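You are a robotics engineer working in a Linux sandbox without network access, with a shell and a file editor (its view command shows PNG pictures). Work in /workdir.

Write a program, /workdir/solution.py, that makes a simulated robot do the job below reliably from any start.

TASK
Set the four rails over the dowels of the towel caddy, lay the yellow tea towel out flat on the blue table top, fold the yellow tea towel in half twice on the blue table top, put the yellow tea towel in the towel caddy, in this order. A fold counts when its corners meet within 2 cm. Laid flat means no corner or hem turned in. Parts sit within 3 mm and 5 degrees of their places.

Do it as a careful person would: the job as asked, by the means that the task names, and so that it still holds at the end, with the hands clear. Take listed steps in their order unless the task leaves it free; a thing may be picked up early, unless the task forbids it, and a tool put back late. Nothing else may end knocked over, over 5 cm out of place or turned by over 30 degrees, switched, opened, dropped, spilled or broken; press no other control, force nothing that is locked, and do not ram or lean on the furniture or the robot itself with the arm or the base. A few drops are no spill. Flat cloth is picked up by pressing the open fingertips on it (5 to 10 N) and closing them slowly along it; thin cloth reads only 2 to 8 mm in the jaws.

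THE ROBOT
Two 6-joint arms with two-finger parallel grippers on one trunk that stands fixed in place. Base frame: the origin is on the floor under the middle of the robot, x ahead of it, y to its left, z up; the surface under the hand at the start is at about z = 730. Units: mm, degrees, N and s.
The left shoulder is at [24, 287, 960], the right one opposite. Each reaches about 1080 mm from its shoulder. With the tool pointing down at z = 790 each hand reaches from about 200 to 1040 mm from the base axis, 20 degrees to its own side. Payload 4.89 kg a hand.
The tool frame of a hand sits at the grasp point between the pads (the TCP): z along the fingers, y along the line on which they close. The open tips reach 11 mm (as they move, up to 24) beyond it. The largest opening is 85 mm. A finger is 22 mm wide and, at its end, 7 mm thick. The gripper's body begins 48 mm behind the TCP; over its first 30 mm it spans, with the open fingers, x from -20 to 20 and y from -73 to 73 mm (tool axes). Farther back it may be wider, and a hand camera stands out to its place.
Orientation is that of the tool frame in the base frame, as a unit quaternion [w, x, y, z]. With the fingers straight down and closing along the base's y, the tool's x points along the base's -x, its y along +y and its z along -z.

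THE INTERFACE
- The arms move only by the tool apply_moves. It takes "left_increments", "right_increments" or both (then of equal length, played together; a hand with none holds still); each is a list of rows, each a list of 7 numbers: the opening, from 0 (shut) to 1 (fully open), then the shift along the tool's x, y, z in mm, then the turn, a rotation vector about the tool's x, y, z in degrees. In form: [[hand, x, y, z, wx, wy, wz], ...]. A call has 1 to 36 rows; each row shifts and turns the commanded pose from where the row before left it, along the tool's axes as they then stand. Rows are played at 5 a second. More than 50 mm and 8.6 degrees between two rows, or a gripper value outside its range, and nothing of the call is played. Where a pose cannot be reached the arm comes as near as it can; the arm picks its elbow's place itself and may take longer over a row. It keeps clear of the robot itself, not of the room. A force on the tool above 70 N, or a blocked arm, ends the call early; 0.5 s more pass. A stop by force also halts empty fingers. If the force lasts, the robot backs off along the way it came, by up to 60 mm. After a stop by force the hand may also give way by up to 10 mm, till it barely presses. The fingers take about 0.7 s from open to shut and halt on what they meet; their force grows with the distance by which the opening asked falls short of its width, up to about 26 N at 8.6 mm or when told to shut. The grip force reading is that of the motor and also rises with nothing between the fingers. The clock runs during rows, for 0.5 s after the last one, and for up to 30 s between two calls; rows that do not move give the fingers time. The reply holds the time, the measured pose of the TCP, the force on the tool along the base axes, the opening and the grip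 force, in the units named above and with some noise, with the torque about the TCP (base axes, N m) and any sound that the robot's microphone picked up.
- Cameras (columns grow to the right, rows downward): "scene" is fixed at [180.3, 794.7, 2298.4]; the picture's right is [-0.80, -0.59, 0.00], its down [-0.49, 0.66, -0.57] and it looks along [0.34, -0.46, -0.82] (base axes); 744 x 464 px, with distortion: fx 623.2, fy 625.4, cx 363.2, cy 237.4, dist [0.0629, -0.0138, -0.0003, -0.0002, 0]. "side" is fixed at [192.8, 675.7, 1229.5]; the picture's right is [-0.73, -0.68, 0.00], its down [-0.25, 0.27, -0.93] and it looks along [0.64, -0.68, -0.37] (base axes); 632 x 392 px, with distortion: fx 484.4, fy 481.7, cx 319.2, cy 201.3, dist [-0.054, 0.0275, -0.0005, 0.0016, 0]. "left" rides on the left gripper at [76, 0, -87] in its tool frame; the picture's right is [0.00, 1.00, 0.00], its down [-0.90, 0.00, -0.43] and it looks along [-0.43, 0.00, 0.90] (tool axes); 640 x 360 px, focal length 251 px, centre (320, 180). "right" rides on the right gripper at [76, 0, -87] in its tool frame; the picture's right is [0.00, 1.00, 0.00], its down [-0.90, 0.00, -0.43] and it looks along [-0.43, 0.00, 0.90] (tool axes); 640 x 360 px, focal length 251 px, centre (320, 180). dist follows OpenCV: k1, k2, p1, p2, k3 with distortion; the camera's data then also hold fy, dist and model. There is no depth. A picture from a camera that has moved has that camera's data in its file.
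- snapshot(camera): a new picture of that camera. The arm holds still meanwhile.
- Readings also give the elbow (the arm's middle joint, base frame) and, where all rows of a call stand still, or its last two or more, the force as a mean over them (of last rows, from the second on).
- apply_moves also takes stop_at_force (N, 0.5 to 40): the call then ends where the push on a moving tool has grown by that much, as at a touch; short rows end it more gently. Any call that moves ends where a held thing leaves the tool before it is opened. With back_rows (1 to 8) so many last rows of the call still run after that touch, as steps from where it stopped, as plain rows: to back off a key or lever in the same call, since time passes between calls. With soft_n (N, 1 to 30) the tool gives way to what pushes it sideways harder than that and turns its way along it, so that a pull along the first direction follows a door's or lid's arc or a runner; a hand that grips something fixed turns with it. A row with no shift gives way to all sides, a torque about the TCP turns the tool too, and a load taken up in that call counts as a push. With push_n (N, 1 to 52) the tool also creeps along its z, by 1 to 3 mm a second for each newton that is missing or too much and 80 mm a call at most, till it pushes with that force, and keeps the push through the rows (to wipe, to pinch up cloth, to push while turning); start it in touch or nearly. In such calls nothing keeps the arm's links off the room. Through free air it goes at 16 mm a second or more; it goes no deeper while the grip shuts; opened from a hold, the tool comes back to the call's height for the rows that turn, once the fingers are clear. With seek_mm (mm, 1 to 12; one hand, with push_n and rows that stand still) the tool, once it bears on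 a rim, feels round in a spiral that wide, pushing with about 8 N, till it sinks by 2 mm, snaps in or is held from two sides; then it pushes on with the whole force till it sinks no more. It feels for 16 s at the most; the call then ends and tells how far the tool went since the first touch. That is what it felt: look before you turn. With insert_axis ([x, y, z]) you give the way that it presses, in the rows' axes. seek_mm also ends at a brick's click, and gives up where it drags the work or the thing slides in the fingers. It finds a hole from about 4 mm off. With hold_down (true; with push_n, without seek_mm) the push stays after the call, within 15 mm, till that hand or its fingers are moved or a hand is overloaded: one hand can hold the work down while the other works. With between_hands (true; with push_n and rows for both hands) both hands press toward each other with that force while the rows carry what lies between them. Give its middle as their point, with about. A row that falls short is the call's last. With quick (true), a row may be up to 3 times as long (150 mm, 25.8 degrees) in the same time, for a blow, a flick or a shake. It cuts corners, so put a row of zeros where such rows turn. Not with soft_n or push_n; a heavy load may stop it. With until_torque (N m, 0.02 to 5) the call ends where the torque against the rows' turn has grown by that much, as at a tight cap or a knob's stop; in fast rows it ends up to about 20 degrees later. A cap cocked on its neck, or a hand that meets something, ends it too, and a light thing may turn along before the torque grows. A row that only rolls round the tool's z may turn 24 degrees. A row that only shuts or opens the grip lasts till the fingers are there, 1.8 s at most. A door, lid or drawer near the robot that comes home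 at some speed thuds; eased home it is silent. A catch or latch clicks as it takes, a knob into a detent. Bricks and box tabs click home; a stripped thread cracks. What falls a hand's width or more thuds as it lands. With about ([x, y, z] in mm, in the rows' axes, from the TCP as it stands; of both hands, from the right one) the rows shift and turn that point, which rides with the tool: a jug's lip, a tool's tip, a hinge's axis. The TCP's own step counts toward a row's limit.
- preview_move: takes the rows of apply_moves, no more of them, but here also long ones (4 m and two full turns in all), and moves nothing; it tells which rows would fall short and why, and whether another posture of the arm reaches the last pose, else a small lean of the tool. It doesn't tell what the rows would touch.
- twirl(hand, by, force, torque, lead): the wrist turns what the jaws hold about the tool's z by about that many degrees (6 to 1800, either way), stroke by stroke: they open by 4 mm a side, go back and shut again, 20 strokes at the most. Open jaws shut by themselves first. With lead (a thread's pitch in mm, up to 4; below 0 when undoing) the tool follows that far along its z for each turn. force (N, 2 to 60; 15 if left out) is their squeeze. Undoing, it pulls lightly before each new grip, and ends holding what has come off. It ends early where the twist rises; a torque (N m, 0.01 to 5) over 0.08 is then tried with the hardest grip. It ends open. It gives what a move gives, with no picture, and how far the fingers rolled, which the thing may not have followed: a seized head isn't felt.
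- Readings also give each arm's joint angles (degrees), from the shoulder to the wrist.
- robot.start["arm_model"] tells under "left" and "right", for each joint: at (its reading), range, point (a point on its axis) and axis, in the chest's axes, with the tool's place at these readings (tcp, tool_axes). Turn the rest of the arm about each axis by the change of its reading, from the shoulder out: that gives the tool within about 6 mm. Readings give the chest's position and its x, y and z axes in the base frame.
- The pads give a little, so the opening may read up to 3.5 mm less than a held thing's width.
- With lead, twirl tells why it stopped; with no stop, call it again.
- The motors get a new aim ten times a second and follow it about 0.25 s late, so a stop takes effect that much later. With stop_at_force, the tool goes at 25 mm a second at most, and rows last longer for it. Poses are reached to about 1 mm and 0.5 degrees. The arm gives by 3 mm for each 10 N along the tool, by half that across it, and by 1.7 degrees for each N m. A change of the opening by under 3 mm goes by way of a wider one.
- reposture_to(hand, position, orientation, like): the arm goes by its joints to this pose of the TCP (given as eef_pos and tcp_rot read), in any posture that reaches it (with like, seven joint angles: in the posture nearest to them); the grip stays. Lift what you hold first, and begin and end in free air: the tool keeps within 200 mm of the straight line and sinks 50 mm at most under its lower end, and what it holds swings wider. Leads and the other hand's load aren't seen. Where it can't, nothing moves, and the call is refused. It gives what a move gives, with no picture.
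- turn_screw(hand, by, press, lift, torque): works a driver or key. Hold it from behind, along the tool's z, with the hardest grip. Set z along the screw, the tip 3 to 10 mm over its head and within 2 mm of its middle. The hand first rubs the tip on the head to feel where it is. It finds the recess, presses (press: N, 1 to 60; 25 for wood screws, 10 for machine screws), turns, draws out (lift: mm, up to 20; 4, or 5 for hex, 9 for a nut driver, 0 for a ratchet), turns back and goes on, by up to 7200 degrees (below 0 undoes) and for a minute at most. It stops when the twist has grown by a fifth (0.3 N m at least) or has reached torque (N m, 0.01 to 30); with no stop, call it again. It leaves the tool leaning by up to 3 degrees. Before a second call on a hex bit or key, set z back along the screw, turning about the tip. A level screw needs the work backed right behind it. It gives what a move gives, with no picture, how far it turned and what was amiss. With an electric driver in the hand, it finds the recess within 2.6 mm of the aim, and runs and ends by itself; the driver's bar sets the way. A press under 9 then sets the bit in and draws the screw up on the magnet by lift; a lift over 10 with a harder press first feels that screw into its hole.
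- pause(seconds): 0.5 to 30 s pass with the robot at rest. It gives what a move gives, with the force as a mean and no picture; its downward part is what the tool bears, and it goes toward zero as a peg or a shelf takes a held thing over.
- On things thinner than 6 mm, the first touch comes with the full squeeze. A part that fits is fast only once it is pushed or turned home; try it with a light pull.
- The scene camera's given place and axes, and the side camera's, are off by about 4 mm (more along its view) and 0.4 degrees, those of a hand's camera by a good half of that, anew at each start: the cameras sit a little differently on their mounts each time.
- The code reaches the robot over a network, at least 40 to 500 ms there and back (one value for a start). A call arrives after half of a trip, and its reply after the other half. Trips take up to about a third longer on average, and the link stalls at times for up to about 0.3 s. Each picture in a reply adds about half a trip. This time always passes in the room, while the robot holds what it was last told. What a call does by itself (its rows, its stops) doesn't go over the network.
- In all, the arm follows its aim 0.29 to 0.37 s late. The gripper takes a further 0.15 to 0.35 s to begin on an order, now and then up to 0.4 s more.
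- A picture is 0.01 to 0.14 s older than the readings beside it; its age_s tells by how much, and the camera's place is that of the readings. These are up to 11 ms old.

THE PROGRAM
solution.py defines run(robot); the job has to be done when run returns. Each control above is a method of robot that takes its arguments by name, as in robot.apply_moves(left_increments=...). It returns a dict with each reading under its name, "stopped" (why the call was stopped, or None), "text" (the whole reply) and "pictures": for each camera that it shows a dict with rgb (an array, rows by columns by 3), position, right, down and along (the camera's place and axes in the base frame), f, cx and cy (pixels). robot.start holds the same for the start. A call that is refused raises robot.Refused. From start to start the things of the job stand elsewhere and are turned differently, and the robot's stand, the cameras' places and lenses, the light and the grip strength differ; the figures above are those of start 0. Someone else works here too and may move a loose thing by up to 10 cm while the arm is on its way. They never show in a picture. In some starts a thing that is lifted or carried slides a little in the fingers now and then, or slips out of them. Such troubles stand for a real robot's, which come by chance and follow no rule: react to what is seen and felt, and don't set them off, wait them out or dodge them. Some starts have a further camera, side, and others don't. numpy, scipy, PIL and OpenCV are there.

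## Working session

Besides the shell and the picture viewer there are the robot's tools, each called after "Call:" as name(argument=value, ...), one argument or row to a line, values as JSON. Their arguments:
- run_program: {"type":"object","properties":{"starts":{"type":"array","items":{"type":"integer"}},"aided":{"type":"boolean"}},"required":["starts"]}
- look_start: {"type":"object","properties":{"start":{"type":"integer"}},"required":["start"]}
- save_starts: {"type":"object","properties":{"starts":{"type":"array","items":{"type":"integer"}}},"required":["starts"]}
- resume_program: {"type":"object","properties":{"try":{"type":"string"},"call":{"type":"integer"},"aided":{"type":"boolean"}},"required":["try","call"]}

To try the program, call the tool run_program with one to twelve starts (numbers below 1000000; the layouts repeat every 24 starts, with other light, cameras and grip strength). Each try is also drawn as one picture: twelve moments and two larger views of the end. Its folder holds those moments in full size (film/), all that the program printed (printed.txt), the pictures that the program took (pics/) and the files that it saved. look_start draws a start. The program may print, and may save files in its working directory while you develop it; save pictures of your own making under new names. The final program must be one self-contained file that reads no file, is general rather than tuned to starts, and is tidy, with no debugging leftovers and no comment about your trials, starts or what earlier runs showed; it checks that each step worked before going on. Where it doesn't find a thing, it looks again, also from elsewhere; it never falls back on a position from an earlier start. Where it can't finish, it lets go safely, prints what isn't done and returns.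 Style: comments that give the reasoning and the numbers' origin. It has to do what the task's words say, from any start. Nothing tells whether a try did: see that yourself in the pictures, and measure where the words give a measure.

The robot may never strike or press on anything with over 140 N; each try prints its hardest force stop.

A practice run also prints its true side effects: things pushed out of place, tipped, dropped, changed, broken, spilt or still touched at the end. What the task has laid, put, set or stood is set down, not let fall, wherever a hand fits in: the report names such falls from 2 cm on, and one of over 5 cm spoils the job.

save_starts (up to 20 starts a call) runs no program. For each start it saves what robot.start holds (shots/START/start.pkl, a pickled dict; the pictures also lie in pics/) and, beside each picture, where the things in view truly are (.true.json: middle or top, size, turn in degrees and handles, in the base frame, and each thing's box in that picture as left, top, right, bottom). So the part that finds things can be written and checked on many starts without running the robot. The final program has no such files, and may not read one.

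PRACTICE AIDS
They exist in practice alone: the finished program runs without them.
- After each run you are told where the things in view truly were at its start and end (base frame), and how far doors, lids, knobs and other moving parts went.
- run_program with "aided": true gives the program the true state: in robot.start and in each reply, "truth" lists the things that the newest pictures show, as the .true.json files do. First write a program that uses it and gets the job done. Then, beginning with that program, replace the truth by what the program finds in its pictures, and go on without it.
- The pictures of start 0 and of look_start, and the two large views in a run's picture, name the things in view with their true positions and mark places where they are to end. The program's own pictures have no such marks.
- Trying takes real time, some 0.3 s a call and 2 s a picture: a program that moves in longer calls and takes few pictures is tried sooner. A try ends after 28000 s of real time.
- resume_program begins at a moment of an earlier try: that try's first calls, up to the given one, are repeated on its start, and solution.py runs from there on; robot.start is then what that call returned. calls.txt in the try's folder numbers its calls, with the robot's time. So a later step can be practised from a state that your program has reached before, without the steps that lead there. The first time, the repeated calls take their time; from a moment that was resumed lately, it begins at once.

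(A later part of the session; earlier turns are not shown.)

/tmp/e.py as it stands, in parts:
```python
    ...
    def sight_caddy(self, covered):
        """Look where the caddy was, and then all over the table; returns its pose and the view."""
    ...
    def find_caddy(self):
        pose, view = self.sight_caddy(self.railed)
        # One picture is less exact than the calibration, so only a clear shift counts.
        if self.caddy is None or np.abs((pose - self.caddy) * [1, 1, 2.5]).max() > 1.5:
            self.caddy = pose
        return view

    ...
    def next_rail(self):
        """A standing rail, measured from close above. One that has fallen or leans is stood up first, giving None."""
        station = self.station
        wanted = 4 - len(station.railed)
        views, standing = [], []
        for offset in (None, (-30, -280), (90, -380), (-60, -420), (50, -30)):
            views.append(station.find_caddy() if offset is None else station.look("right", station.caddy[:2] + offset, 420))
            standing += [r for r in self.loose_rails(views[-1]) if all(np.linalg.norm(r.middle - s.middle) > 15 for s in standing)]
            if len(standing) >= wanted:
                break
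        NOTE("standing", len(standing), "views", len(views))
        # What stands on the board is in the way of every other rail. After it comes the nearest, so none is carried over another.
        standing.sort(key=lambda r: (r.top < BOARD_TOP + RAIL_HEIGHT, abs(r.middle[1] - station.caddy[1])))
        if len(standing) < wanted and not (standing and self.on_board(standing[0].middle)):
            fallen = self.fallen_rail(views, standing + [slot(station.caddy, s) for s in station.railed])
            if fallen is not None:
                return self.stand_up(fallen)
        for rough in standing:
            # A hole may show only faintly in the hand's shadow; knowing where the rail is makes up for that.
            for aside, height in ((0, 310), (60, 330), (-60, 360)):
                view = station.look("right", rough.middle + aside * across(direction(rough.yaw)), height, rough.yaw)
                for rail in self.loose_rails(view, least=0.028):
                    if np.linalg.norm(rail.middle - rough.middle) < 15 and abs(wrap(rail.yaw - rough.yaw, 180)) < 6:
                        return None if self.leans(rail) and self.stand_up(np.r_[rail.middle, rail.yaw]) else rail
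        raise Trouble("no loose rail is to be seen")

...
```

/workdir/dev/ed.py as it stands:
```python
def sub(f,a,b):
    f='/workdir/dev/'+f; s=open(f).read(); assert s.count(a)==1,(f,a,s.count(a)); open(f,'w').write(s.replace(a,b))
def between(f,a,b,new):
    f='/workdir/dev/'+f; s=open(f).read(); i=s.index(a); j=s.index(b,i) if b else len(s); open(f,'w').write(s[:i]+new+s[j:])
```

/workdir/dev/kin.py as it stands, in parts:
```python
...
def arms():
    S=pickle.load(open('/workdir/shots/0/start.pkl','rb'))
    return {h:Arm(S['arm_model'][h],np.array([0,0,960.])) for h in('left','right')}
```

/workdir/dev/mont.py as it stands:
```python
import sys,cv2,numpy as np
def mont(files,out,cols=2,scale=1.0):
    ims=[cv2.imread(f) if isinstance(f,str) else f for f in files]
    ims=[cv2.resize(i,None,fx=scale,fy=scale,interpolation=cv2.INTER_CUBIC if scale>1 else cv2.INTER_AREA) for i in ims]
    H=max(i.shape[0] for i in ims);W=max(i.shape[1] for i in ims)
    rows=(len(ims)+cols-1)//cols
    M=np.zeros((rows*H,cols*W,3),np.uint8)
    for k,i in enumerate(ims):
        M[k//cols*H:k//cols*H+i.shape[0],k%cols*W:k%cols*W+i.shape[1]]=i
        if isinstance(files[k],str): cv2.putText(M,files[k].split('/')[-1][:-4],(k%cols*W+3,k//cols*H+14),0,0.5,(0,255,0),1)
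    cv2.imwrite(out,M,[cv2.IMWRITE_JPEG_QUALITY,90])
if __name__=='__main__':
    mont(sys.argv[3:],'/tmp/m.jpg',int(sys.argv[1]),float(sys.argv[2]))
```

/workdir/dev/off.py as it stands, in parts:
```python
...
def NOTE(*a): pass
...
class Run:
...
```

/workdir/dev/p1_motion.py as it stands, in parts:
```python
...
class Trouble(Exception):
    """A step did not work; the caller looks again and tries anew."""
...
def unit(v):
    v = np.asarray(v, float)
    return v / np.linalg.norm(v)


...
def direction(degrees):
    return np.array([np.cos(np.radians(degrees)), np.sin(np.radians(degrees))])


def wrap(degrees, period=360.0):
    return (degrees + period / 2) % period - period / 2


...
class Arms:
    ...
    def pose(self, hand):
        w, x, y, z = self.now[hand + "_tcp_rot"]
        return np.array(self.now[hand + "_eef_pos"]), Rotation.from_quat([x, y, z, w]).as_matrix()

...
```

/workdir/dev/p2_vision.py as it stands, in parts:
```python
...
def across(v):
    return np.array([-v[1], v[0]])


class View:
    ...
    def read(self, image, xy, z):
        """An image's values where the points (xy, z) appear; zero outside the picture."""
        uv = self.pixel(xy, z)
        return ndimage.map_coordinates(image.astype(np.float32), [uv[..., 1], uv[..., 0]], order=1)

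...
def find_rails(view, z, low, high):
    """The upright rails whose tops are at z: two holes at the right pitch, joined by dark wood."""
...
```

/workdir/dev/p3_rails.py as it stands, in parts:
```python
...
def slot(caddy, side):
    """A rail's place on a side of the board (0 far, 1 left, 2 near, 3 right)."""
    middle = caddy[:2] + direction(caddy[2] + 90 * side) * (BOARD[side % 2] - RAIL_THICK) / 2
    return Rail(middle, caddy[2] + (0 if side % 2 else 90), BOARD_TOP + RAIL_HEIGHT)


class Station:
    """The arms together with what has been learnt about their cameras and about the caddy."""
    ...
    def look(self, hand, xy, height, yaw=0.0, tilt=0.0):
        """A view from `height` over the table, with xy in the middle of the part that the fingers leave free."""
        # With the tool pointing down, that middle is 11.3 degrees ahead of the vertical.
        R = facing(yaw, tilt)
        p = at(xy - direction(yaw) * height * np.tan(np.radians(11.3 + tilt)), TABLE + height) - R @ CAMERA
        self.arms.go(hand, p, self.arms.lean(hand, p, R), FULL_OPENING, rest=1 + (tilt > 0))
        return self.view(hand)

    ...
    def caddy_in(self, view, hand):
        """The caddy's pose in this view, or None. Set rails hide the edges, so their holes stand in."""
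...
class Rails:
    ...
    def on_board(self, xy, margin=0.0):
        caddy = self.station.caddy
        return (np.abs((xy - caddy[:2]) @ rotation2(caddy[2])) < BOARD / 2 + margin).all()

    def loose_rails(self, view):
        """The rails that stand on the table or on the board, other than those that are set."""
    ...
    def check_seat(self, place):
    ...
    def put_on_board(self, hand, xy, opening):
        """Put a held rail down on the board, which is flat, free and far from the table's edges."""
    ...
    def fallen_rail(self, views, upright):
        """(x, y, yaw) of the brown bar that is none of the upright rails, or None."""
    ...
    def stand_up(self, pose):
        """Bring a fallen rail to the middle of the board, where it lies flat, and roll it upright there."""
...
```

```bash
cd /workdir; cat dev/p5_towel.py
```

```text
# ---------------------------------------------------------------- handling the towel

TIPS = 24.0                            # the shut fingertips end this far beyond the TCP
BITE = 22.0                            # a hanging corner is gripped this far in from its tip
INSET = 18.0                           # a hem is gripped this far from its ends: half a finger, and a margin
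LAYER = 0.7                            # the least that a further layer of cloth adds to what the shut jaws read
THINNEST = 0.85                        # shut on nothing, the jaws read less than this
SIDE = {"left": 1, "right": -1}


def pitched(hand, degrees, splay=18.0):
    """Closing along x with the fingers swung forward and the wrist outward.

    Both cameras are on the left of their hands; on the right, the right one would meet the caddy.
    """
    return turn([0, 1, 0], -degrees) @ facing(-90, SIDE[hand] * splay)


class Cloth:
    """Looking at the towel, gripping it and drawing it along. Places are those of the fingertips."""

    def __init__(self, station):
        self.station, self.arms = station, station.arms
        self.measure_top()

    def measure_top(self):
        self.station.park("right")
        caddy = self.station.caddy
        right = caddy[1] + np.abs(rotation2(caddy[2])[1]) @ BOARD / 2
        self.top = self.see_top(np.array([caddy[0], right + 320]), right)
        self.near, self.right, self.left = self.top.near, self.top.right, self.top.left
        # The towel is spread 40 mm from the caddy: room for a finger, and still in the right hand's reach.
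        self.lane = min(self.right + 40 + TOWEL[0] / 2, (self.right + self.left) / 2)
        # Once it is narrower, it is worked on where both hands reach alike.
        self.middle = max(self.right + 185, 180)
        NOTE("top", round(self.near), round(self.right), round(self.left))

    def see_top(self, middle, right):
        for nearer in (25, 75, 125):
            with contextlib.suppress(Trouble):
                return Top(self.station.look("left", middle - [nearer, 0], 600), middle, right)
        raise Trouble("the blue table top and its edge are not to be seen")

    def outline(self, view):
        o = Outline(view, self.top)
        SHOW(view, o)
        return o

    def survey(self):
        """The whole towel as the left hand sees it, or else as much of it as can be seen."""
        middle = np.array([self.near + 182, self.lane])
        seen = []
        for offset, height, yaw in (((0, 0), 600, 0), ((-60, 0), 600, 0), ((70, 0), 600, 0), ((0, -280), 600, 0), ((0, 120), 600, -90)):
            view = self.station.look("left", middle + offset, height, yaw)
            with contextlib.suppress(Trouble):
                seen.append(self.outline(view))
                if seen[-1].area > 0.06 * TOWEL.prod() and seen[-1].whole:
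                    REP(seen[-1])
                    return seen[-1]
        if not seen:
            raise Trouble("the towel is not to be seen")
        REP(max(seen, key=lambda outline: outline.area))
        return max(seen, key=lambda outline: outline.area)

    def reach(self, hand, xy, height, R, axis=None):
        """The waypoint that puts the fingertips `height` over the table at xy, leaning R if it must."""
        tips = at(xy, TABLE + height)
        R = self.arms.lean(hand, tips - TIPS * R[:, 2], R, axis)
        return tips - TIPS * R[:, 2], R

    def tips(self, hand):
        p, R = self.arms.aim[hand]
        return p + TIPS * R[:, 2] - TABLE * UP

    def span(self):
        return np.linalg.norm(self.tips("left") - self.tips("right"))

    def holds(self, hand, layers=1):
        return self.arms.opening[hand] == 0 and self.arms.width(hand) > THINNEST + (layers - 1) * LAYER

    def carry(self, step=30, left=None, right=None, **options):
        """Move what the hands hold through waypoints (xy, height, orientation)."""
        routes = {h: [self.reach(h, *w) for w in route] for h, route in zip(HANDS, (left, right)) if route}
        stopped = self.arms.follow(routes, step=step, **options)
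        # A stop just short of the goal is only the cloth bunching up under the fingers.
        if stopped and any(np.linalg.norm(self.arms.pose(h)[0] - routes[h][-1][0]) > 12 for h in routes):
            raise Trouble("the hands met something")
        if not all(self.holds(h) for h in routes):
            raise Slipped("the towel is not in the fingers")

    def abreast(self, y, span, R, *way, step=25):
        """Carry with the hands side by side through (distance behind the table's edge, height)."""
        self.carry(**{h: [((self.near + x, y + SIDE[h] * span / 2), z, R[h]) for x, z in way] for h in HANDS}, step=step)

    def iron(self, y, span, R, hang, end, height=16, pull=0):
        """Lay down what hangs between the hands by drawing it up over the table's edge.

        Set down from above, a hem may be tucked under; the edge strokes it out instead. A level `pull`
        at the end makes the held hem lean forward, the way it is to fall.
        """
        rest = hang - pull
        self.abreast(y, span, R, (-28, hang + 15), (-28, rest - 85), (0.37 * rest, 0.5 * rest), (end - pull, height), (end, height), step=20)

    def stretch(self, span):
        """Part the hands until the cloth between them is taut; tells how far apart they got."""
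        arms = self.arms
        shift = unit(self.tips("left") - self.tips("right")) * (span - self.span()) / 2
        arms.follow({h: [(arms.aim[h][0] + SIDE[h] * shift,)] for h in HANDS}, step=5, stop_at_force=2.5)
        NOTE("stretch", span, self.span().round(), arms.force("left"), arms.force("right"), [arms.width(h) for h in HANDS])
        if not all(self.holds(h) for h in HANDS):
            raise Slipped("the towel has been pulled out of the fingers")
        return self.span()

    def pinch(self, hand, xy, yaw, opening=50.0):
        """Press the open fingertips on the cloth and shut them slowly along it."""
        arms = self.arms
        # Both fingers must touch, so the hand may lean about the closing line only.
        p, R = self.reach(hand, xy, 0, facing(yaw), axis=facing(yaw)[:, 1])
        # It turns where it reaches in any posture, which is up to 850 mm from its base.
        out = (p - arms.base[hand])[:2]
        easy = at(p[:2] - unit(out) * max(np.linalg.norm(out) - 850, 0), np.clip(arms.aim[hand][0][2], p[2] + 100, p[2] + 140))
        far_out = np.linalg.norm((arms.aim[hand][0] - arms.base[hand])[:2]) > 900
        arms.follow({hand: [(easy, None if far_out else R, opening), (easy, R)]})
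        down = [float(v) for v in R.T @ -UP]
        for force in (7, 9):
            arms.go(hand, p + 45 * UP, R, opening)
            arms.go(hand, p - 20 * UP, step=6, stop_at_force=4)
            arms.follow({hand: [(None, None, opening * k / 3) for k in (3, 2, 1, 0)]}, push_n=force, insert_axis=down)
            with contextlib.suppress(Slipped):
                arms.go(hand, arms.aim[hand][0] + 12 * UP, R)
            NOTE("pinch", hand, np.round(xy), round(yaw), arms.width(hand))
            if self.holds(hand):
                return
            arms.go(hand, opening=opening)
        raise Missed("the pinch took no cloth")

    def let_go(self, *hands, away=(0, 0), rise=3.0, opening=24.0):
        """Open, and leave sideways first, so that a hem that stands between the fingers is stroked down."""
        arms = self.arms
        arms.follow({h: [(None, None, opening)] + [self.reach(h, self.tips(h)[:2] + away, self.tips(h)[2] + up, arms.aim[h][1]) for up in (rise, 110)]
                     for h in hands}, step=24)

    def draw(self, opening=0.0, **paths):
        """Press the fingertips lightly on the cloth and draw it along a path of (xy, yaw)."""
        arms = self.arms
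        # A leaning hand must still push straight down, or it judders and loses the cloth. A call takes one
        # such direction only, so both hands lean alike.
        tilt = arms.tilt_for([(h, at(xy, TABLE + TIPS), yaw) for h, path in paths.items() for xy, yaw in path], most=40)
        down = [float(v) for v in facing(0, tilt).T @ -UP]

        def route(hand, steps, height):
            return [self.reach(hand, xy, height, facing(yaw, tilt)) for xy, yaw in paths[hand][steps]]

        arms.follow({h: [(*route(h, np.s_[:1], 90)[0], opening)] + route(h, np.s_[:1], 30) for h in paths})
        for h in paths:
            arms.follow({h: route(h, np.s_[:1], -25)}, step=6, stop_at_force=3)
        arms.follow({h: route(h, np.s_[1:], self.tips(h)[2] - 0.5) for h in paths}, step=12, push_n=5, insert_axis=down)
        arms.follow({h: route(h, np.s_[-1:], 90) for h in paths})

    def draw_side(self, ends, inset, x):
        """Press `inset` from the side with these ends, and draw that side to x, square to the table."""
        middle, half = ends.mean(0), np.linalg.norm(ends[0] - ends[1]) / 2
        yaw = heading(ends[0] - ends[1]) - 90
        start = middle + inset * direction(yaw)
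        if half > 150:
            self.draw(**{h: [(start + SIDE[h] * (half - 50) * direction(yaw + 90), 0), ((x + inset, self.lane + SIDE[h] * (half - 50)), 0)]
                         for h in HANDS})
        else:
            self.draw(opening=FULL_OPENING, left=[(start, yaw), ((x + inset, max(middle[1], self.right + half + 50)), 0)])

    def at_edge(self, y, width):
        """Where the towel's left and right rim cross the table's edge."""
        points = self.outline(self.station.look("left", np.array([self.near + 30, y]), 260 + width / 3)).points
        bands = [points[np.abs(points[:, 0] - self.near - x) < 12, 1] for x in (20, 90)]
        if min(len(band) for band in bands) < 500 or abs(np.ptp(bands[0]) - width) > 45:
            raise Missed("the towel does not lie at the table's edge")
        # The part that hangs over is not seen well, so the rims are carried on from farther in.
        first, second = (np.percentile(band, (99.7, 0.3)) for band in bands)
        return dict(zip(HANDS, first + np.clip((first - second) / 2, -7, 7)))

    def take_near_side(self, outline, layers, overhang):
        """Draw the near side out over the table's edge and grip it there, one finger above and one below.

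        Unlike a pinch from above this takes every layer and leaves no pleat. Returns the grips' middle and span.
        """
        arms = self.arms
        near = outline.side(-1)
        self.draw_side(near, 60, self.near - overhang)
        ends = self.at_edge(self.lane if layers == 1 else near[:, 1].mean(), np.linalg.norm(near[0] - near[1]))
        NOTE("ends", {h: round(y) for h, y in ends.items()}); TRUTH("edge")

        def lower_tip(hand, back, height, opening):
            R = pitched(hand, 50)
            upward = R[:, 1] * np.sign(R[2, 1])
            beyond = TIPS - 13 * (opening / FULL_OPENING) ** 2
            return at((self.near - back, ends[hand] - SIDE[hand] * INSET), TABLE + height) - beyond * R[:, 2] + opening / 2 * upward, R, opening

        def move(*way, **options):
            return arms.follow({h: [lower_tip(h, *w) for w in way] for h in HANDS}, **options)

        # The overhang droops, so the lower finger comes up under it close to the edge. Should it catch
        # under the table top, it tries again a little farther out.
        move((45, 90, 74), (45, -44, 74), rest=1)
        for back in (6, 10, 14):
            move((back + 6, -44, 74), (back, -42, 74), step=16)
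            if not move((back, -14, 74), (back + 1, 7, 74), step=5, stop_at_force=6):
                move(*[(back + 1, 7, opening) for opening in range(60, -1, -10)], rest=3)
                break
        NOTE("overhang", layers, back, [arms.width(h) for h in HANDS], [arms.force(h) for h in HANDS])
        if not all(self.holds(h, layers) for h in HANDS):
            # The fingers turn down as they leave, or the wrists would come too near the trunk.
            arms.follow({h: [(None, None, max(arms.opening[h], 30))] + [(arms.aim[h][0] + [-30, 0, up], pitched(h, 28)) for up in (0, 130)]
                         for h in HANDS})
            self.draw_side(np.array([(self.near - overhang, ends[h]) for h in HANDS]), 60, self.near + 20)
            raise Missed("the fingers did not get all of the near side")
        return (ends["left"] + ends["right"]) / 2, ends["left"] - ends["right"] - 2 * INSET

    def lift_near_side(self, y, span, *way):
        """Go on from that grip through (distance behind the edge, height, pitch), the fingers turning down."""
        self.carry(**{h: [((self.near + x, y + SIDE[h] * span / 2), z, pitched(h, pitch)) for x, z, pitch in ((0, 30, 50), *way)]
                      for h in HANDS}, step=25)

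    def recover(self, keep="right"):
        """After trouble: bring the towel over the table, and leave it in one hand at most, which is returned."""
        arms = self.arms
        shut = [h for h in HANDS if arms.opening[h] == 0]
        lifted = any(self.tips(h)[2] > 45 or self.tips(h)[0] < self.near + 10 for h in shut)
        if lifted:
            for h in set(HANDS) - set(shut):
                self.back_off(h)
            with contextlib.suppress(Trouble):
                y = np.clip(np.mean([self.tips(h)[1] for h in shut]), self.lane - 100, self.lane)
                self.carry(**{h: [(self.tips(h)[:2], self.tips(h)[2] + 40, arms.aim[h][1]),
                                  ((self.near + 180, y + SIDE[h] * 130 * (len(shut) - 1)), 330, arms.aim[h][1])] for h in shut})
        holder = next((h for h in (keep, *HANDS) if lifted and self.holds(h)), None)
        for h in HANDS:
            if h != holder:
                self.back_off(h)
        return holder

    def put_down(self):
        """Leave the towel on the table, however it lies. With the fingers down, what is draped over them slides off."""
        holder = self.recover()
        if holder:
            with contextlib.suppress(Trouble):
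                self.carry(**{holder: [((self.near + 130, self.lane - 20), 330, DOWN), ((self.near + 190, self.lane - 60), 35, DOWN)]})
            self.back_off(holder)

    def back_off(self, hand):
        """Open, draw the fingers back out of the cloth and park."""
        arms = self.arms
        with contextlib.suppress(Trouble):
            p, R = arms.aim[hand]
            arms.follow({hand: [(None, None, max(arms.opening[hand], 40)), (p - 60 * R[:, 2] + 10 * UP,)]})
        arms.get_clear(hand, TABLE + 200)
        with contextlib.suppress(Trouble):
            self.station.park(hand)


class Spreader:
    """Lays the towel out flat.

    The lowest point of a hanging towel is a corner, and the lowest under a corner is the opposite one.
    Laid down by those two, it shows the other two as tips, which gives the ends of a long hem.
    """

    def __init__(self, cloth):
        self.cloth, self.arms, self.station = cloth, cloth.arms, cloth.station
        self.R = {}                            # how each hand is turned while it holds the towel
        self.sides = itertools.cycle((20, -50, 100, -120))      # a heap is tried from another side each time

    def run(self, holder=None):
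        """Look, take the step that the towel's state calls for, and look again; returns the flat towel's outline."""
        cloth = self.cloth
        passes = draws = 0
        for attempt in range(24):
            try:
                outline = None if holder else cloth.survey()
                if holder or not self.lies_spread(outline):
                    passes = draws = 0
                    self.lay_by_corners(holder or self.pinch_heap(outline))
                elif outline.rim[:, 0].min() < cloth.near + 4 and draws < 3:
                    draws += 1
                    self.draw_in(outline)
                elif self.lies_flat(outline, ease=max(attempt - 8, 0) / 16):
                    return outline
                elif passes < (3 if outline.box()[2][0] > TOWEL[0] - 22 else 1) and self.near_hem_open(outline):
                    passes, draws = passes + 1, 0
                    self.lay_by_near_hem(outline)
                else:
                    passes = draws = 0
                    self.lay_by_corners(self.pinch_heap(outline))
                holder = None
                self.station.park("right")
            except Trouble as trouble:
                print("spreading:", str(trouble)[:90], N[0]); NOTE("TROUBLE", str(trouble)[:110])
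                # Trouble twice with the towel in hand means that it hangs badly; it is then taken up afresh.
                holder = cloth.put_down() if holder else cloth.recover(keep=HANDS[attempt % 2])
        raise Trouble("the towel does not come to lie flat")

    @staticmethod
    def lies_spread(outline):
        return outline.area > 0.6 * TOWEL.prod() and abs(wrap(outline.box()[1] - 90, 180)) < 25

    @staticmethod
    def lies_flat(outline, ease):
        # The cloth bends in steps of some 30 mm, so a turned-in hem takes that much off its size and a
        # turned-in corner 20 mm off the tip. Blur adds 5 mm to the size and rounds a tip by up to 12,
        # or more in poor light, for which `ease` (0 to 1) allows.
        sized = (np.abs(outline.box()[2] - TOWEL - 5) < 13).all() and (outline.hems() > (0.96 - 0.02 * ease) * TOWEL.repeat(2)).all()
        return sized and outline.slack() < 22 and outline.bluntness() < 12.5 + 4 * ease

    @staticmethod
    def near_hem_open(outline):
        ends = outline.side(-1)
        return 380 < np.linalg.norm(ends[0] - ends[1]) < 510 and outline.stray(*ends) < 30

    def draw_in(self, outline):
        """Draw a spread towel wholly on to the table, pressing as far from its far hem as it stands being pushed."""
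        ahead, left = outline.axes()
        far = (outline.rim @ ahead).max() * ahead + outline.box()[0] @ left * left
        ends = far + np.outer((1, -1), left) * outline.box()[2][0] / 2
        self.cloth.draw_side(ends, -110, max(self.cloth.near + TOWEL[1] + 24, far[0] + 15))

    def pinch_heap(self, outline):
        """Pinch the towel a little inside its rim, where it is in the left hand's easy reach."""
        cloth = self.cloth
        depth = ndimage.distance_transform_edt(outline.mask)[outline.mask] * outline.CELL
        points, middle = outline.points, outline.points.mean(0)
        easy = np.array([cloth.near + 135, cloth.lane - 40])
        cost = 5 * np.abs(depth - 28) - points @ direction(heading(easy - middle) + next(self.sides))
        cost += 10 * np.linalg.norm(points - np.clip(points, (cloth.near + 40, cloth.right + 50), (cloth.near + 330, cloth.left - 40)), axis=1)
        caddy = self.station.caddy
        cost += 1e4 * (np.abs((np.abs((points - caddy[:2]) @ rotation2(caddy[2])) - BOARD / 2 + RAIL_THICK / 2).max(1)) < 60)      # keep off the rails
        spot = points[np.argmin(cost)]
        cloth.pinch("left", spot, wrap(heading(middle - spot) + 90, 180), opening=45)
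        return "left"

    def eye(self, hand, under, yaw):
        """Look at what hangs `under` this xy from 300 mm away and 30 degrees above, so that the blue top lies behind it."""
        view = self.station.look(hand, under + 178 * direction(yaw), 240, yaw, tilt=52)
        mask = self.cloth.top.towel_in(view, 300)
        grips = hanging_corners(view, mask, under, BITE)
        SHOW2(view, mask, grips and grips[0])
        return view.position, grips

    def hang(self, holder, under, height, step=20):
        self.cloth.carry(**{holder: [(under, height, self.R[holder])]}, step=step)

    def find_lowest(self, holder, taker, under, yaw):
        """Bring the lowest corner close over the table and find it in two views; None if they disagree."""
        for tolerance in (30, 30, 45, 60, np.inf):
            first, seen = self.eye(taker, under, yaw - 18)
            too_high = seen[0][2] - TABLE - 85 if seen else 110
            if seen and abs(too_high) < tolerance:
                break
            height = self.cloth.tips(holder)[2] - too_high
            if not 280 < height < 700:
                raise Trouble("the towel does not hang free")
            self.hang(holder, under, height)
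        second, again = self.eye(taker, under, yaw + 18)
        for pair in zip(seen or [], again or []):
            point, miss = crossing((first, second), pair)
            NOTE("tip", point.round(), "miss", round(miss, 1), "length", round(self.cloth.tips(holder)[2] + TABLE - point[2]))
            if miss < 8 and np.linalg.norm(point[:2] - under) < 130 and TABLE + 30 < point[2] < TABLE + 190:
                return point
        return None

    def take_lowest(self, holder, taker):
        """Hang the towel from one hand and grip its lowest corner with the other; returns the drop between them."""
        cloth, arms = self.cloth, self.arms
        under = np.array([cloth.near + 145, cloth.right + (190 if holder == "left" else 140)])
        start = cloth.tips(holder)
        cloth.carry(**{holder: [(start[:2], max(start[2], 300), self.R[holder]), (under, 630, self.R[holder])]}, step=40)
        for swing in (0, 25, -22, 10):
            yaw = (40 if taker == "right" else -10) + swing
            point = self.find_lowest(holder, taker, under, yaw)
            if point is None:
                continue
            # The camera hangs some 55 mm under the taking hand, and the right one comes over the caddy's rails.
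            lift = max(TABLE + (110 if taker == "right" else 75) - point[2], 0)
            if lift > 3:
                self.hang(holder, under, cloth.tips(holder)[2] + lift, step=10)
            R = self.R[taker] = facing(yaw, 65)
            grip = point + lift * UP + 2 * R[:, 2]
            arms.follow({taker: [(grip - 130 * R[:, 2], R), (grip - 60 * R[:, 2],)]})
            arms.go(taker, grip, step=12)
            arms.go(taker, opening=0)
            NOTE("took", taker, arms.width(taker))
            if cloth.holds(taker) and not cloth.holds(taker, layers=8):
                return cloth.tips(holder)[2] + TABLE - grip[2]
            arms.follow({taker: [(None, None, FULL_OPENING), (grip - 130 * R[:, 2],)]})
        raise Trouble("the hanging corner could not be gripped")

    def level(self, taker, drop, span, height):
        """Bring the hands side by side. They part first, or the lower one would come up under the cloth."""
        cloth = self.cloth
        low = cloth.tips(taker)[2] + 50
        high = low + np.sqrt(max((0.88 * drop) ** 2 - span ** 2, 0))
        cloth.carry(**{h: [((cloth.near + 180, cloth.lane - 30 + SIDE[h] * span / 2), z, self.R[h])
                           for z in (low if h == taker else max(high, height), height)] for h in HANDS})

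    def take_diagonal(self, holder):
        """From any hold to two opposite corners in the hands; returns how far apart these are."""
        cloth, arms = self.cloth, self.arms
        self.R[holder] = arms.aim[holder][1]
        for handed in range(4):
            taker = HANDS[holder == "left"]
            drop = self.take_lowest(holder, taker)
            self.level(taker, drop, max(0.6 * drop, 220), 320)
            # The diagonal is 610 mm, less two bites; a long hem would end under 480.
            if handed and drop > 440:
                cloth.abreast(cloth.lane - 30, drop - 70, self.R, (180, 350), step=30)
                if cloth.stretch(600) > 490:
                    return cloth.span()
                cloth.abreast(cloth.lane - 30, 0.6 * drop, self.R, (180, 320), step=30)
            p, R = arms.aim[holder]
            clear = p - 120 * R[:, 2] + 60 * UP
            arms.follow({holder: [(None, None, 60), (p - 60 * R[:, 2],), (clear, arms.lean(holder, clear, R))]})
            holder = taker
        raise Trouble("two opposite corners were not found")

    def take_long_hem(self, holder):
        """From two opposite corners to the two ends of a long hem; returns how far apart these are."""
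        cloth = self.cloth
        span = self.take_diagonal(holder) - 15
        TRUTH("diagonal", "scene")
        self.R = {"left": facing(-50, 30), "right": facing(60, 15)}
        y = cloth.right + 25 + span / 2
        cloth.iron(y, span, self.R, 270, 295, height=50)
        cloth.carry(left=[((cloth.near + 300, y + span / 2), 16, facing(-90, 15))], step=12)
        cloth.let_go("left", away=(0, 35), opening=40)
        # Two flaps now lie one on the other, tips toward the robot. The upper one must be lifted: the lower
        # one would take the other along, draped over its hem. The stripes in the middle tell which is which.
        view = self.station.look("left", np.array([cloth.near + 170, y + 40]), 560)
        flaps = cloth.outline(view)
        if flaps.area < 0.2 * TOWEL.prod():
            raise Trouble("the towel does not lie where it was laid")
        slant = stripe_slant(view, flaps.points.mean(0) + [10, 0], 45)
        taker = "right" if slant > 0 else "left"
        end = flaps.corner(direction(80))
        ends = {"left": end.tip, "right": cloth.tips("right")[:2]}
        mate = ends[HANDS[taker == "left"]]
        corner = flaps.corner(direction(180 - 25 * SIDE[taker]))
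        if np.linalg.norm(corner.tip - mate) < 360:                 # the lower flap's tip; the upper one stands out beside it
            corner = flaps.corner(SIDE[taker] * across(unit(ends[taker] - corner.tip)))
        apart = np.linalg.norm(corner.tip - mate)
        NOTE("flap slant", round(slant, 2), taker, corner.tip.round(), round(apart), round(heading(corner.inward))); TRUTH("flaps")
        if corner.tip[0] > cloth.near + 200 or not 360 < apart < 530:
            raise Trouble("the other end of the long hem does not lie open")
        if taker == "right":
            cloth.pinch("left", end.tip + 35 * end.inward, -90, opening=60)
            cloth.let_go("right", opening=40)
        cloth.pinch(taker, corner.tip + 32 * corner.inward, wrap(heading(corner.inward), 180) - 90)
        self.R["left"] = pitched("left", 0)
        self.R[taker] = pitched(taker, 0)
        cloth.abreast(cloth.lane, 300, self.R, (200, 200))
        cloth.abreast(cloth.lane, 370, self.R, (180, 420))
        span = cloth.stretch(500)
        TRUTH("hem", "scene")
        if not 380 < span < 490:
            raise Trouble("the hands do not hold the two ends of a long hem")
        return span

    def lay_by_corners(self, holder):
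        cloth = self.cloth
        span = self.take_long_hem(holder) - 8
        # The right camera passes over the caddy's rails, so the hands stay up.
        cloth.iron(cloth.lane, span, self.R, TOWEL[1] - BITE, 290, height=40, pull=50)
        cloth.let_go(*HANDS, away=(25, 0), opening=40)

    def lay_by_near_hem(self, outline):
        """Turn the towel over by its near hem: what was turned in at the far one hangs free and falls open."""
        cloth = self.cloth
        y, span = cloth.take_near_side(outline, layers=1, overhang=18)
        cloth.lift_near_side(y, span, (-28, 130, 35), (-28, 260, 10), (-28, 370, 0))
        TRUTH("hung", "scene")
        # It is let go with 50 mm still over the edge: farther in, the right hand runs out of reach.
        cloth.iron(cloth.lane, span, {h: pitched(h, 0) for h in HANDS}, TOWEL[1] - 10, 278, height=17, pull=50)
        cloth.let_go(*HANDS, away=(42, 0), rise=-2, opening=20)
```

```bash
cd /workdir; python3 - <<'EOF'
s=open('/tmp/e.py').read()
i=s.index("        if len(standing) < wanted and not (standing and self.on_board")
s=s[:i]+'''        rail = self.close_look(standing[0]) if standing else None
        if rail is not None and (len(standing) >= wanted or self.on_board(rail.middle)):
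            return rail
        upright = (standing if rail else standing[1:]) + [slot(station.caddy, s) for s in station.railed]
        fallen = self.fallen_rail(views, upright)
        if fallen is not None:
            return self.stand_up(fallen)
        if not standing:
            raise Trouble("no loose rail is to be seen")
        return rail or standing[0]

    def close_look(self, rough):
        """A hole may show only faintly in the hand's shadow; knowing where the rail should be makes up for that."""
        for aside, height in ((0, 310), (60, 330), (-60, 360)):
            view = self.station.look("right", rough.middle + aside * across(direction(rough.yaw)), height, rough.yaw)
            for rail in self.loose_rails(view, least=0.028):
                if np.linalg.norm(rail.middle - rough.middle) < 15 and abs(wrap(rail.yaw - rough.yaw, 180)) < 6:
                    return rail
        NOTE("UNCONFIRMED", rough)
        return None

\'\'\')
sub(f,"""        place = place._replace(middle=arms.pose("right")[0][:2] + offset)      # a seek may drag the caddy along\\n""","")
sub(f,"self.check_seat(place)","self.check_seat(side)")
between(f,'    def check_seat(self, place):','    def put_on_board(',\'\'\'    def check_seat(self, side):
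        """The rail must be where the board's edges and the other rails put its dowels, for the caddy may have been dragged."""
        station = self.station
        caddy, view = station.sight_caddy(station.railed | {side})
        place = slot(caddy, side)
        for closer in (None, (25, 330), (80, 400)):
            if closer:
                view = station.look("right", place.middle + closer[0] * unit(caddy[:2] - place.middle), closer[1], place.yaw)
            for rail in find_rails(view, place.top, place.middle - 130, place.middle + 130):
                NOTE("  seat", side, closer, (rail.middle - place.middle).round(1), round(wrap(rail.yaw - place.yaw, 180), 1))
                # Beside even one of its dowels, a rail is 6 mm and 5 degrees out of place.
                if np.linalg.norm(rail.middle - place.middle) < 4.5 and abs(wrap(rail.yaw - place.yaw, 180)) < 3:
                    return
        raise Trouble("the rail is not seen in its place")

\'\'\')
sub('p7_job.py',"""        self.station.find_caddy()
        for side in range(4):
            self.rails.check_seat(slot(self.station.caddy, side))
""","""        for side in range(4):
            self.rails.check_seat(side)
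""")
'''
open('/tmp/e2.py','w').write(s)
EOF
cat dev/ed.py; python3 /tmp/e2.py; diff dev/old/p3_058.py dev/p3_rails.py | head -170; cat dev/off.py; ls runs | tail -14
```

```text
def sub(f,a,b):
    f='/workdir/dev/'+f; s=open(f).read(); assert s.count(a)==1,(f,a,s.count(a)); open(f,'w').write(s.replace(a,b))
def between(f,a,b,new):
    f='/workdir/dev/'+f; s=open(f).read(); i=s.index(a); j=s.index(b,i) if b else len(s); open(f,'w').write(s[:i]+new+s[j:])
65,68c65,66
<     def caddy_in(self, view, hand):
<         """The caddy's pose in this view, or None. Set rails hide the edges, so their holes stand in."""
<         bare = copy.copy(view)
<         bare.clear = view.clear.copy()
---
>     def caddy_in(self, view, covered):
>         """The caddy's pose in this view, or None. Rails hide the `covered` sides, so the set ones' holes stand in."""
72c70
<             if guess is None or len(self.railed) == 4:
---
>             if guess is None or len(covered) == 4:
74,75d71
<             for side in self.railed:
<                 bare.hide_rail(*slot(guess, side))
80c76,80
<         pose, _, support, share = fit_board([bare], guess, self.mount[hand], searches=(4, 3) if self.railed else (14, 5, 3))
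---
>         bare = copy.copy(view)
>         bare.clear = view.clear.copy()
>         for side in covered:
>             bare.hide_rail(*slot(guess, side))
>         pose, _, support, share = fit_board([bare], guess, self.mount["right"], searches=(4, 3) if self.railed else (14, 5, 3))
85,86c85,86
<     def find_caddy(self, hand="right"):
<         """Check that the caddy is where it was; if it is not, search the table for it."""
---
>     def sight_caddy(self, covered):
>         """Look where the caddy was, and then all over the table; returns its pose and the view."""
90,91c90,91
<             view = self.look(hand, np.array(xy), height)
<             pose = self.caddy_in(view, hand)
---
>             view = self.look("right", np.array(xy), height)
>             pose = self.caddy_in(view, covered)
93,96c93
<                 # One picture is less exact than the calibration, so only a clear shift counts.
<                 if self.caddy is None or np.abs((pose - self.caddy) * [1, 1, 2.5]).max() > 1.5:
<                     self.caddy = pose
<                 return view
---
>                 return pose, view
98a96,102
>     def find_caddy(self):
>         pose, view = self.sight_caddy(self.railed)
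>         # One picture is less exact than the calibration, so only a clear shift counts.
>         if self.caddy is None or np.abs((pose - self.caddy) * [1, 1, 2.5]).max() > 1.5:
>             self.caddy = pose
>         return view
> 
147c151
<     def loose_rails(self, view):
---
>     def loose_rails(self, view, least=0.045):
150c154
<         rails = [r for r in find_rails(view, TABLE + RAIL_HEIGHT, (560, -820), (1040, caddy[1] + 300))
---
>         rails = [r for r in find_rails(view, TABLE + RAIL_HEIGHT, (560, -820), (1040, caddy[1] + 300), least)
152c156
<         for r in find_rails(view, BOARD_TOP + RAIL_HEIGHT, caddy[:2] - 200, caddy[:2] + 200):
---
>         for r in find_rails(view, BOARD_TOP + RAIL_HEIGHT, caddy[:2] - 200, caddy[:2] + 200, least):
158c162
<         """A standing rail, measured from close above. A fallen one is stood up first, giving None."""
---
>         """A standing rail, measured from close above. One that has fallen or leans is stood up first, giving None."""
167,170d170
<         else:
<             fallen = self.fallen_rail(views, standing + [slot(station.caddy, s) for s in station.railed])
<             if fallen is not None:
<                 return self.stand_up(fallen)
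172,175c172,190
<         # Nearest first, so that no rail is carried over another.
<         for rough in sorted(standing, key=lambda r: abs(r.middle[1] - station.caddy[1])):
<             for rail in self.loose_rails(station.look("right", rough.middle, 310, rough.yaw)):
<                 if np.linalg.norm(rail.middle - rough.middle) < 15:
---
>         # What stands on the board is in the way of every other rail. After it comes the nearest, so none is carried over another.
>         standing.sort(key=lambda r: (r.top < BOARD_TOP + RAIL_HEIGHT, abs(r.middle[1] - station.caddy[1])))
>         rail = self.close_look(standing[0]) if standing else None
>         if rail is not None and (len(standing) >= wanted or self.on_board(rail.middle)):
>             return rail
>         upright = (standing if rail else standing[1:]) + [slot(station.caddy, s) for s in station.railed]
>         fallen = self.fallen_rail(views, upright)
>         if fallen is not None:
>             return self.stand_up(fallen)
>         if not standing:
>             raise Trouble("no loose rail is to be seen")
>         return rail or standing[0]
> 
>     def close_look(self, rough):
>         """A hole may show only faintly in the hand's shadow; knowing where the rail should be makes up for that."""
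>         for aside, height in ((0, 310), (60, 330), (-60, 360)):
>             view = self.station.look("right", rough.middle + aside * across(direction(rough.yaw)), height, rough.yaw)
>             for rail in self.loose_rails(view, least=0.028):
>                 if np.linalg.norm(rail.middle - rough.middle) < 15 and abs(wrap(rail.yaw - rough.yaw, 180)) < 6:
177c192,193
<         raise Trouble("no loose rail is to be seen")
---
>         NOTE("UNCONFIRMED", rough)
>         return None
241d256
<         place = place._replace(middle=arms.pose("right")[0][:2] + offset)      # a seek may drag the caddy along
244c259
<         self.check_seat(place)
---
>         self.check_seat(side)
247,253c262,273
<     def check_seat(self, place):
<         inward = unit(self.station.caddy[:2] - place.middle)
<         for shift, height in ((25, 330), (80, 400)):
<             view = self.station.look("right", place.middle + shift * inward, height, place.yaw)
<             for r in find_rails(view, place.top, place.middle - 130, place.middle + 130):
<                 NOTE("  seat", (r.middle - place.middle).round(1), round(wrap(r.yaw - place.yaw, 180), 1))
<                 if np.linalg.norm(r.middle - place.middle) < 5 and abs(wrap(r.yaw - place.yaw, 180)) < 3:
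---
>     def check_seat(self, side):
>         """The rail must be where the board's edges and the other rails put its dowels, for the caddy may have been dragged."""
>         station = self.station
>         caddy, view = station.sight_caddy(station.railed | {side})
>         place = slot(caddy, side)
>         for closer in (None, (25, 330), (80, 400)):
>             if closer:
>                 view = station.look("right", place.middle + closer[0] * unit(caddy[:2] - place.middle), closer[1], place.yaw)
>             for rail in find_rails(view, place.top, place.middle - 130, place.middle + 130):
>                 NOTE("  seat", side, closer, (rail.middle - place.middle).round(1), round(wrap(rail.yaw - place.yaw, 180), 1))
>                 # Beside even one of its dowels, a rail is 6 mm and 5 degrees out of place.
>                 if np.linalg.norm(rail.middle - place.middle) < 4.5 and abs(wrap(rail.yaw - place.yaw, 180)) < 3:
import glob,re,json,sys
exec(open('/workdir/dev/p1_motion.py').read()); exec(open('/workdir/dev/p2_vision.py').read()); exec(open('/workdir/dev/p3_rails.py').read()); exec(open('/workdir/dev/p4_outline.py').read())
sys.path.insert(0,'/workdir/dev')
from mont import mont
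np.set_printoptions(suppress=True,linewidth=200)
def NOTE(*a): pass
def load(p):
    j=json.load(open(p[:-4]+'.json')); j['rgb']=cv2.imread(p)[...,::-1]; return j
class Run:
    def __init__(s,d):
        s.d=d; s.notes=open(d+'/notes.log').read().split('\n')
        s.calls=[int(l.split()[0]) for l in open(d+'/calls.txt') if 'snapshot' in l and l[0].isdigit()]
        s.ps=[p for p in sorted(glob.glob(d+'/pics/*.png'),key=lambda p:int(p.split('/')[-1].split('_')[0])) if not p.split('/')[-1].startswith('000')]
        s.mount={h:np.zeros(6) for h in HANDS}; s.col={}
        for l in s.notes:
            if ' CAL ' in l: s.mount[l.split()[2]]=np.array(re.findall(r'\[([^\]]*)\]',l)[2].split(),float)
        for h in HANDS:
            p=next((p for p in s.ps if p.endswith(h+'.png')),None)
            if p: s.col[h]=View(load(p)).table_colour
    def path(s,call): return s.ps[s.calls.index(call)]
    def view(s,call,opening=85):
        p=s.path(call); h=p.split('_')[-1][:-4]
        return View(load(p),s.mount[h],s.col[h],opening)
def tcp(v):
    j=v.picture; r,d,a=(np.array(j[k]) for k in ('right','down','along'))
    z=-0.43*d+0.9*a; x=-0.9*d-0.43*a; R=np.array([unit(x),r,unit(z)]).T
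    return np.array(j['position'])-R@CAMERA,R
056_start79
057_start79
058_start63
058_start66
058_start79
058_start80
058_start81
058_start82
058_start83
058_start85
058_start86
058_start91
058_start92
058_start94
```

```bash
cd /workdir; cat > /tmp/cs.py <<'EOF'
exec(open('/workdir/dev/off.py').read())
import multiprocessing as mp
def one(d):
    out=[]
    try: r=Run(d)
    except Exception as e: return []
    st=Station.__new__(Station); st.mount=r.mount
    cad=None; side=None; prev=''
    for l in r.notes:
        if ' CAL ' in l: cad=np.array(re.findall(r'\[([^\]]*)\]',l)[1].split(),float)
        m=re.match(r'\[\d+\] side (\d)',l)
        if m: side=int(m.group(1))
        if 'byrails' in l and ' seat' in prev and side is not None:
            call=int(l[1:l.index(']')]); order=(0,2,1,3)
            st.railed=set(order[:order.index(side)]); st.caddy=cad
            v=r.view(call); pose=st.caddy_in(v,st.railed|{side})
            if pose is None: out.append((d[-12:],side,call,'NOPOSE'))
            else:
                pl=slot(pose,side); rs=find_rails(v,pl.top,pl.middle-130,pl.middle+130)
                b=min(rs,key=lambda q:np.linalg.norm(q.middle-pl.middle),default=None)
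                out.append((d[-12:],side,call,'NORAIL') if b is None else (d[-12:],side,call,round(np.linalg.norm(b.middle-pl.middle),1),round(wrap(b.yaw-pl.yaw,180),1)))
            side=None
        prev=l
    return out
ds=sorted(glob.glob('/workdir/runs/058_*')+glob.glob('/workdir/runs/055_*')+glob.glob('/workdir/runs/052_*'))
with mp.Pool(6) as p: R=sum(p.map(one,ds),[])
for s in (0,2,1,3):
    g=[x for x in R if x[1]==s and len(x)==5]
    print(s,len(g),'dist',np.percentile([x[3] for x in g],(50,90,100)).round(1),'yaw',np.percentile([abs(x[4]) for x in g],(50,90,100)).round(1))
print([x for x in R if len(x)==4 or x[3]>3])
EOF
nproc; python3 /tmp/cs.py
```

```text
2
0 21 dist [0.9 1.4 1.8] yaw [0.2 0.4 0.6]
2 21 dist [ 0.8  1.6 25.4] yaw [0.2 0.4 1.3]
1 33 dist [1.  1.4 1.6] yaw [0.2 0.4 0.8]Traceback (most recent call last):
  File "/tmp/cs.py", line 29, in <module>
    print(s,len(g),'dist',np.percentile([x[3] for x in g],(50,90,100)).round(1),'yaw',np.percentile([abs(x[4]) for x in g],(50,90,100)).round(1))
                          ~~~~~~~~~~~~~^^^^^^^^^^^^^^^^^^^^^^^^^^^^^^^
    return _quantile_unchecked(
        a, q, axis, out, overwrite_input, method, keepdims, weights)
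    return _ureduce(a,
                    func=_quantile_ureduce_func,
    ...<5 lines>...
                    overwrite_input=overwrite_input,
                    method=method)
    r = func(a, **kwargs)
    result = _quantile(arr,
                       quantiles=q,
    ...<2 lines>...
                       out=out,
                       weights=wgt)
    slices_having_nans = np.isnan(arr[-1, ...])
                                  ~~~^^^^^^^^^
IndexError: index -1 is out of bounds for axis 0 with size 0
```

```bash
cd /workdir; cat /tmp/st5.py; cat /tmp/st4.py; python3 /tmp/st4.py 058; python3 /tmp/st5.py 058 | head -40
```

```text
import sys,glob,re,json,numpy as np
np.set_printoptions(suppress=True,linewidth=220)
for d in sorted(sum([glob.glob('runs/%s_*'%a) for a in sys.argv[1:]],[])):
    L=open(d+'/notes.log').read().split('\n')
    for i,l in enumerate(L):
        if 'STEP second_fold' not in l: continue
        S=L[i:i+14]
        def TR(tag,S=S): return [np.array(json.loads(re.search(r'\[\[.*\]\]',x)[0]),float) for x in S if ' TRUE '+tag+' [[' in x]
        try: B=TR('',L[i-1:i])[0]; E=TR('edge')[0]; A=TR('arc2'); F=TR('')[0]; tz=re.search(r'TRUE  \S+ \S+ (\S+)',' '.join(S))[1]
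        except Exception: continue
        if any('TROUBLE' in x for x in S[:10]): continue
        up=np.where(E[:,0]<700)[0]
        # the strip's lower layer: lower at both ends on average
        t,s=sorted(up,key=lambda k:B[k,2]+B[k^1,2]+E[k,2]+E[k^1,2])
        if abs(F[t]-F[s])[1]>40: continue
        ov=lambda k: np.hypot(585-E[k,0],max(732-E[k,2],0))
        print(d[5:],'strip dx',B[s,0]-B[t,0],'edge',(E[t]-[585,0,730])[[0,2]],(E[s]-[585,0,730])[[0,2]],'dy',E[t,1]-E[s,1],'bite',A[0][t,2]-993+24,A[0][s,2]-993+24,'| result top-second',F[t]-F[s],'far bottom-third',F[t^1,0]-F[s^1,0],'topz',tz)
import sys,glob,re,json,numpy as np
np.set_printoptions(suppress=True,linewidth=220)
A=[];B=[];far=[];farB=[]
for d in sorted(sum([glob.glob('runs/%s_*'%a) for a in sys.argv[1:]],[])):
    L=open(d+'/notes.log').read().split('\n')
    for i,l in enumerate(L):
        if 'STEP second_fold' not in l: continue
        S=L[i:i+40]
        def TR(tag,S=S): return [np.array(json.loads(re.search(r'\[\[.*\]\]',x)[0]),float) for x in S if ' TRUE '+tag+' [[' in x]
        try: E=TR('edge')[0]; F=TR('')[0]
        except Exception: continue
        if any('TROUBLE' in x for x in S[:10]) or d[5:] in('051_start56','051_start53','049_start40'): continue
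        up=E[:,0]<700; o=np.r_[np.where(up)[0],np.where(~up)[0]]
        if abs(F[up].mean(0)-F[~up].mean(0))[0]>40: continue
        A.append(F[o]); far.append(E[~up,0].mean())
        k=[j for j,x in enumerate(S) if 'STOWED' in x]
        if k and not any('TROUBLE' in x for x in S[:k[0]]) and '[[' in S[k[0]-1]: B.append(TR('',S[k[0]-1:k[0]])[0][o]); farB.append(far[-1])
def gaps(X,s,comp=0,f=None):
    out=[]
    for n,F in enumerate(X):
        G=F.copy(); G[:2,:2]+=s; 
        if comp: G[:2,0]+=comp*(f[n]-1056)
        out.append(max(np.linalg.norm(a-b) for a in G for b in G))
    return np.sort(out).round().astype(int)
for s in ((0,0),(0,6),(-2,6),(-4,6)):
    print(s,gaps(A,s),gaps(B,(s[0],-s[1])))
print(gaps(A,(-2,6),1,far),gaps(B,(-2,-6),1,farB))
print([(F[:2].mean(0)-F[2:].mean(0)).round().tolist() for F in B])
for F in A:
    if gaps([F],(-2,6))[0]>17: print((F-F[2:].mean(0)).round().tolist())
(0, 0) [ 7  8 10 11 11 13 13 15 16 22 31] [ 6  8  9 10 12 13 13 18 19 19 26]
(0, 6) [12 12 12 13 13 14 16 17 17 23 32] [ 9 11 12 13 14 15 15 21 23 23 28]
(-2, 6) [12 12 13 14 14 15 16 17 17 21 32] [10 11 12 13 14 14 16 19 22 23 26]
(-4, 6) [12 12 13 14 16 16 16 18 18 19 32] [ 9 12 12 13 14 14 17 18 22 22 25]
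[12 13 14 14 17 17 17 17 18 19 33] [10 13 13 14 15 15 17 18 22 24 24]
[[-2.0, -3.0, -3.0], [14.0, -6.0, -5.0], [-2.0, -4.0, -6.0], [22.0, -2.0, -11.0], [9.0, -12.0, -5.0], [-4.0, 0.0, -4.0], [0.0, -2.0, -8.0], [0.0, -4.0, -6.0], [10.0, 4.0, -4.0], [8.0, -8.0, -6.0], [4.0, -4.0, -3.0]]
[[18.0, 0.0, 2.0], [16.0, -0.0, 4.0], [-4.0, 2.0, 2.0], [4.0, -2.0, -2.0]]
[[10.0, -6.0, 26.0], [6.0, -1.0, 30.0], [-4.0, 1.0, 2.0], [4.0, -1.0, -2.0]]
058_start63 strip dx 7.0 edge [-23. -17.] [-18.  -9.] dy 2.0 bite 20.0 14.0 | result top-second [1. 4. 1.] far bottom-third 2.0 topz 747.0
058_start66 strip dx -1.0 edge [-21. -11.] [-23.  -7.] dy -1.0 bite 19.0 20.0 | result top-second [-2. -2.  3.] far bottom-third 9.0 topz 746.0
058_start79 strip dx -1.0 edge [-18. -17.] [-20. -15.] dy -4.0 bite 19.0 24.0 | result top-second [-7. -1.  0.] far bottom-third 3.0 topz 746.0
058_start80 strip dx -3.0 edge [-22.  -5.] [-25.  -4.] dy -5.0 bite 19.0 22.0 | result top-second [-3. -1.  1.] far bottom-third 7.0 topz 755.0
058_start82 strip dx -1.0 edge [-20. -18.] [-25. -13.] dy 4.0 bite 27.0 29.0 | result top-second [-4.  5.  4.] far bottom-third 9.0 topz 762.0
058_start83 strip dx 2.0 edge [-17. -18.] [-24.  -7.] dy -2.0 bite 16.0 20.0 | result top-second [-6.  0.  2.] far bottom-third 1.0 topz 747.0
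058_start85 strip dx 13.0 edge [-22. -13.] [-13.   3.] dy -3.0 bite 22.0 12.0 | result top-second [2. 0. 6.] far bottom-third -3.0 topz 746.0
058_start86 strip dx 2.0 edge [-15. -16.] [-19. -10.] dy -1.0 bite 20.0 19.0 | result top-second [-2.  0.  2.] far bottom-third 5.0 topz 748.0
058_start91 strip dx -2.0 edge [-19. -13.] [-23.  -9.] dy -6.0 bite 16.0 23.0 | result top-second [-2. -4. 10.] far bottom-third 6.0 topz 755.0
058_start92 strip dx 4.0 edge [-21. -21.] [-20. -17.] dy 1.0 bite 22.0 20.0 | result top-second [-1.  2.  2.] far bottom-third 2.0 topz 747.0
058_start94 strip dx 4.0 edge [-23. -10.] [-22.  -4.] dy -2.0 bite 21.0 18.0 | result top-second [-2.  2.  2.] far bottom-third 2.0 topz 746.0
```

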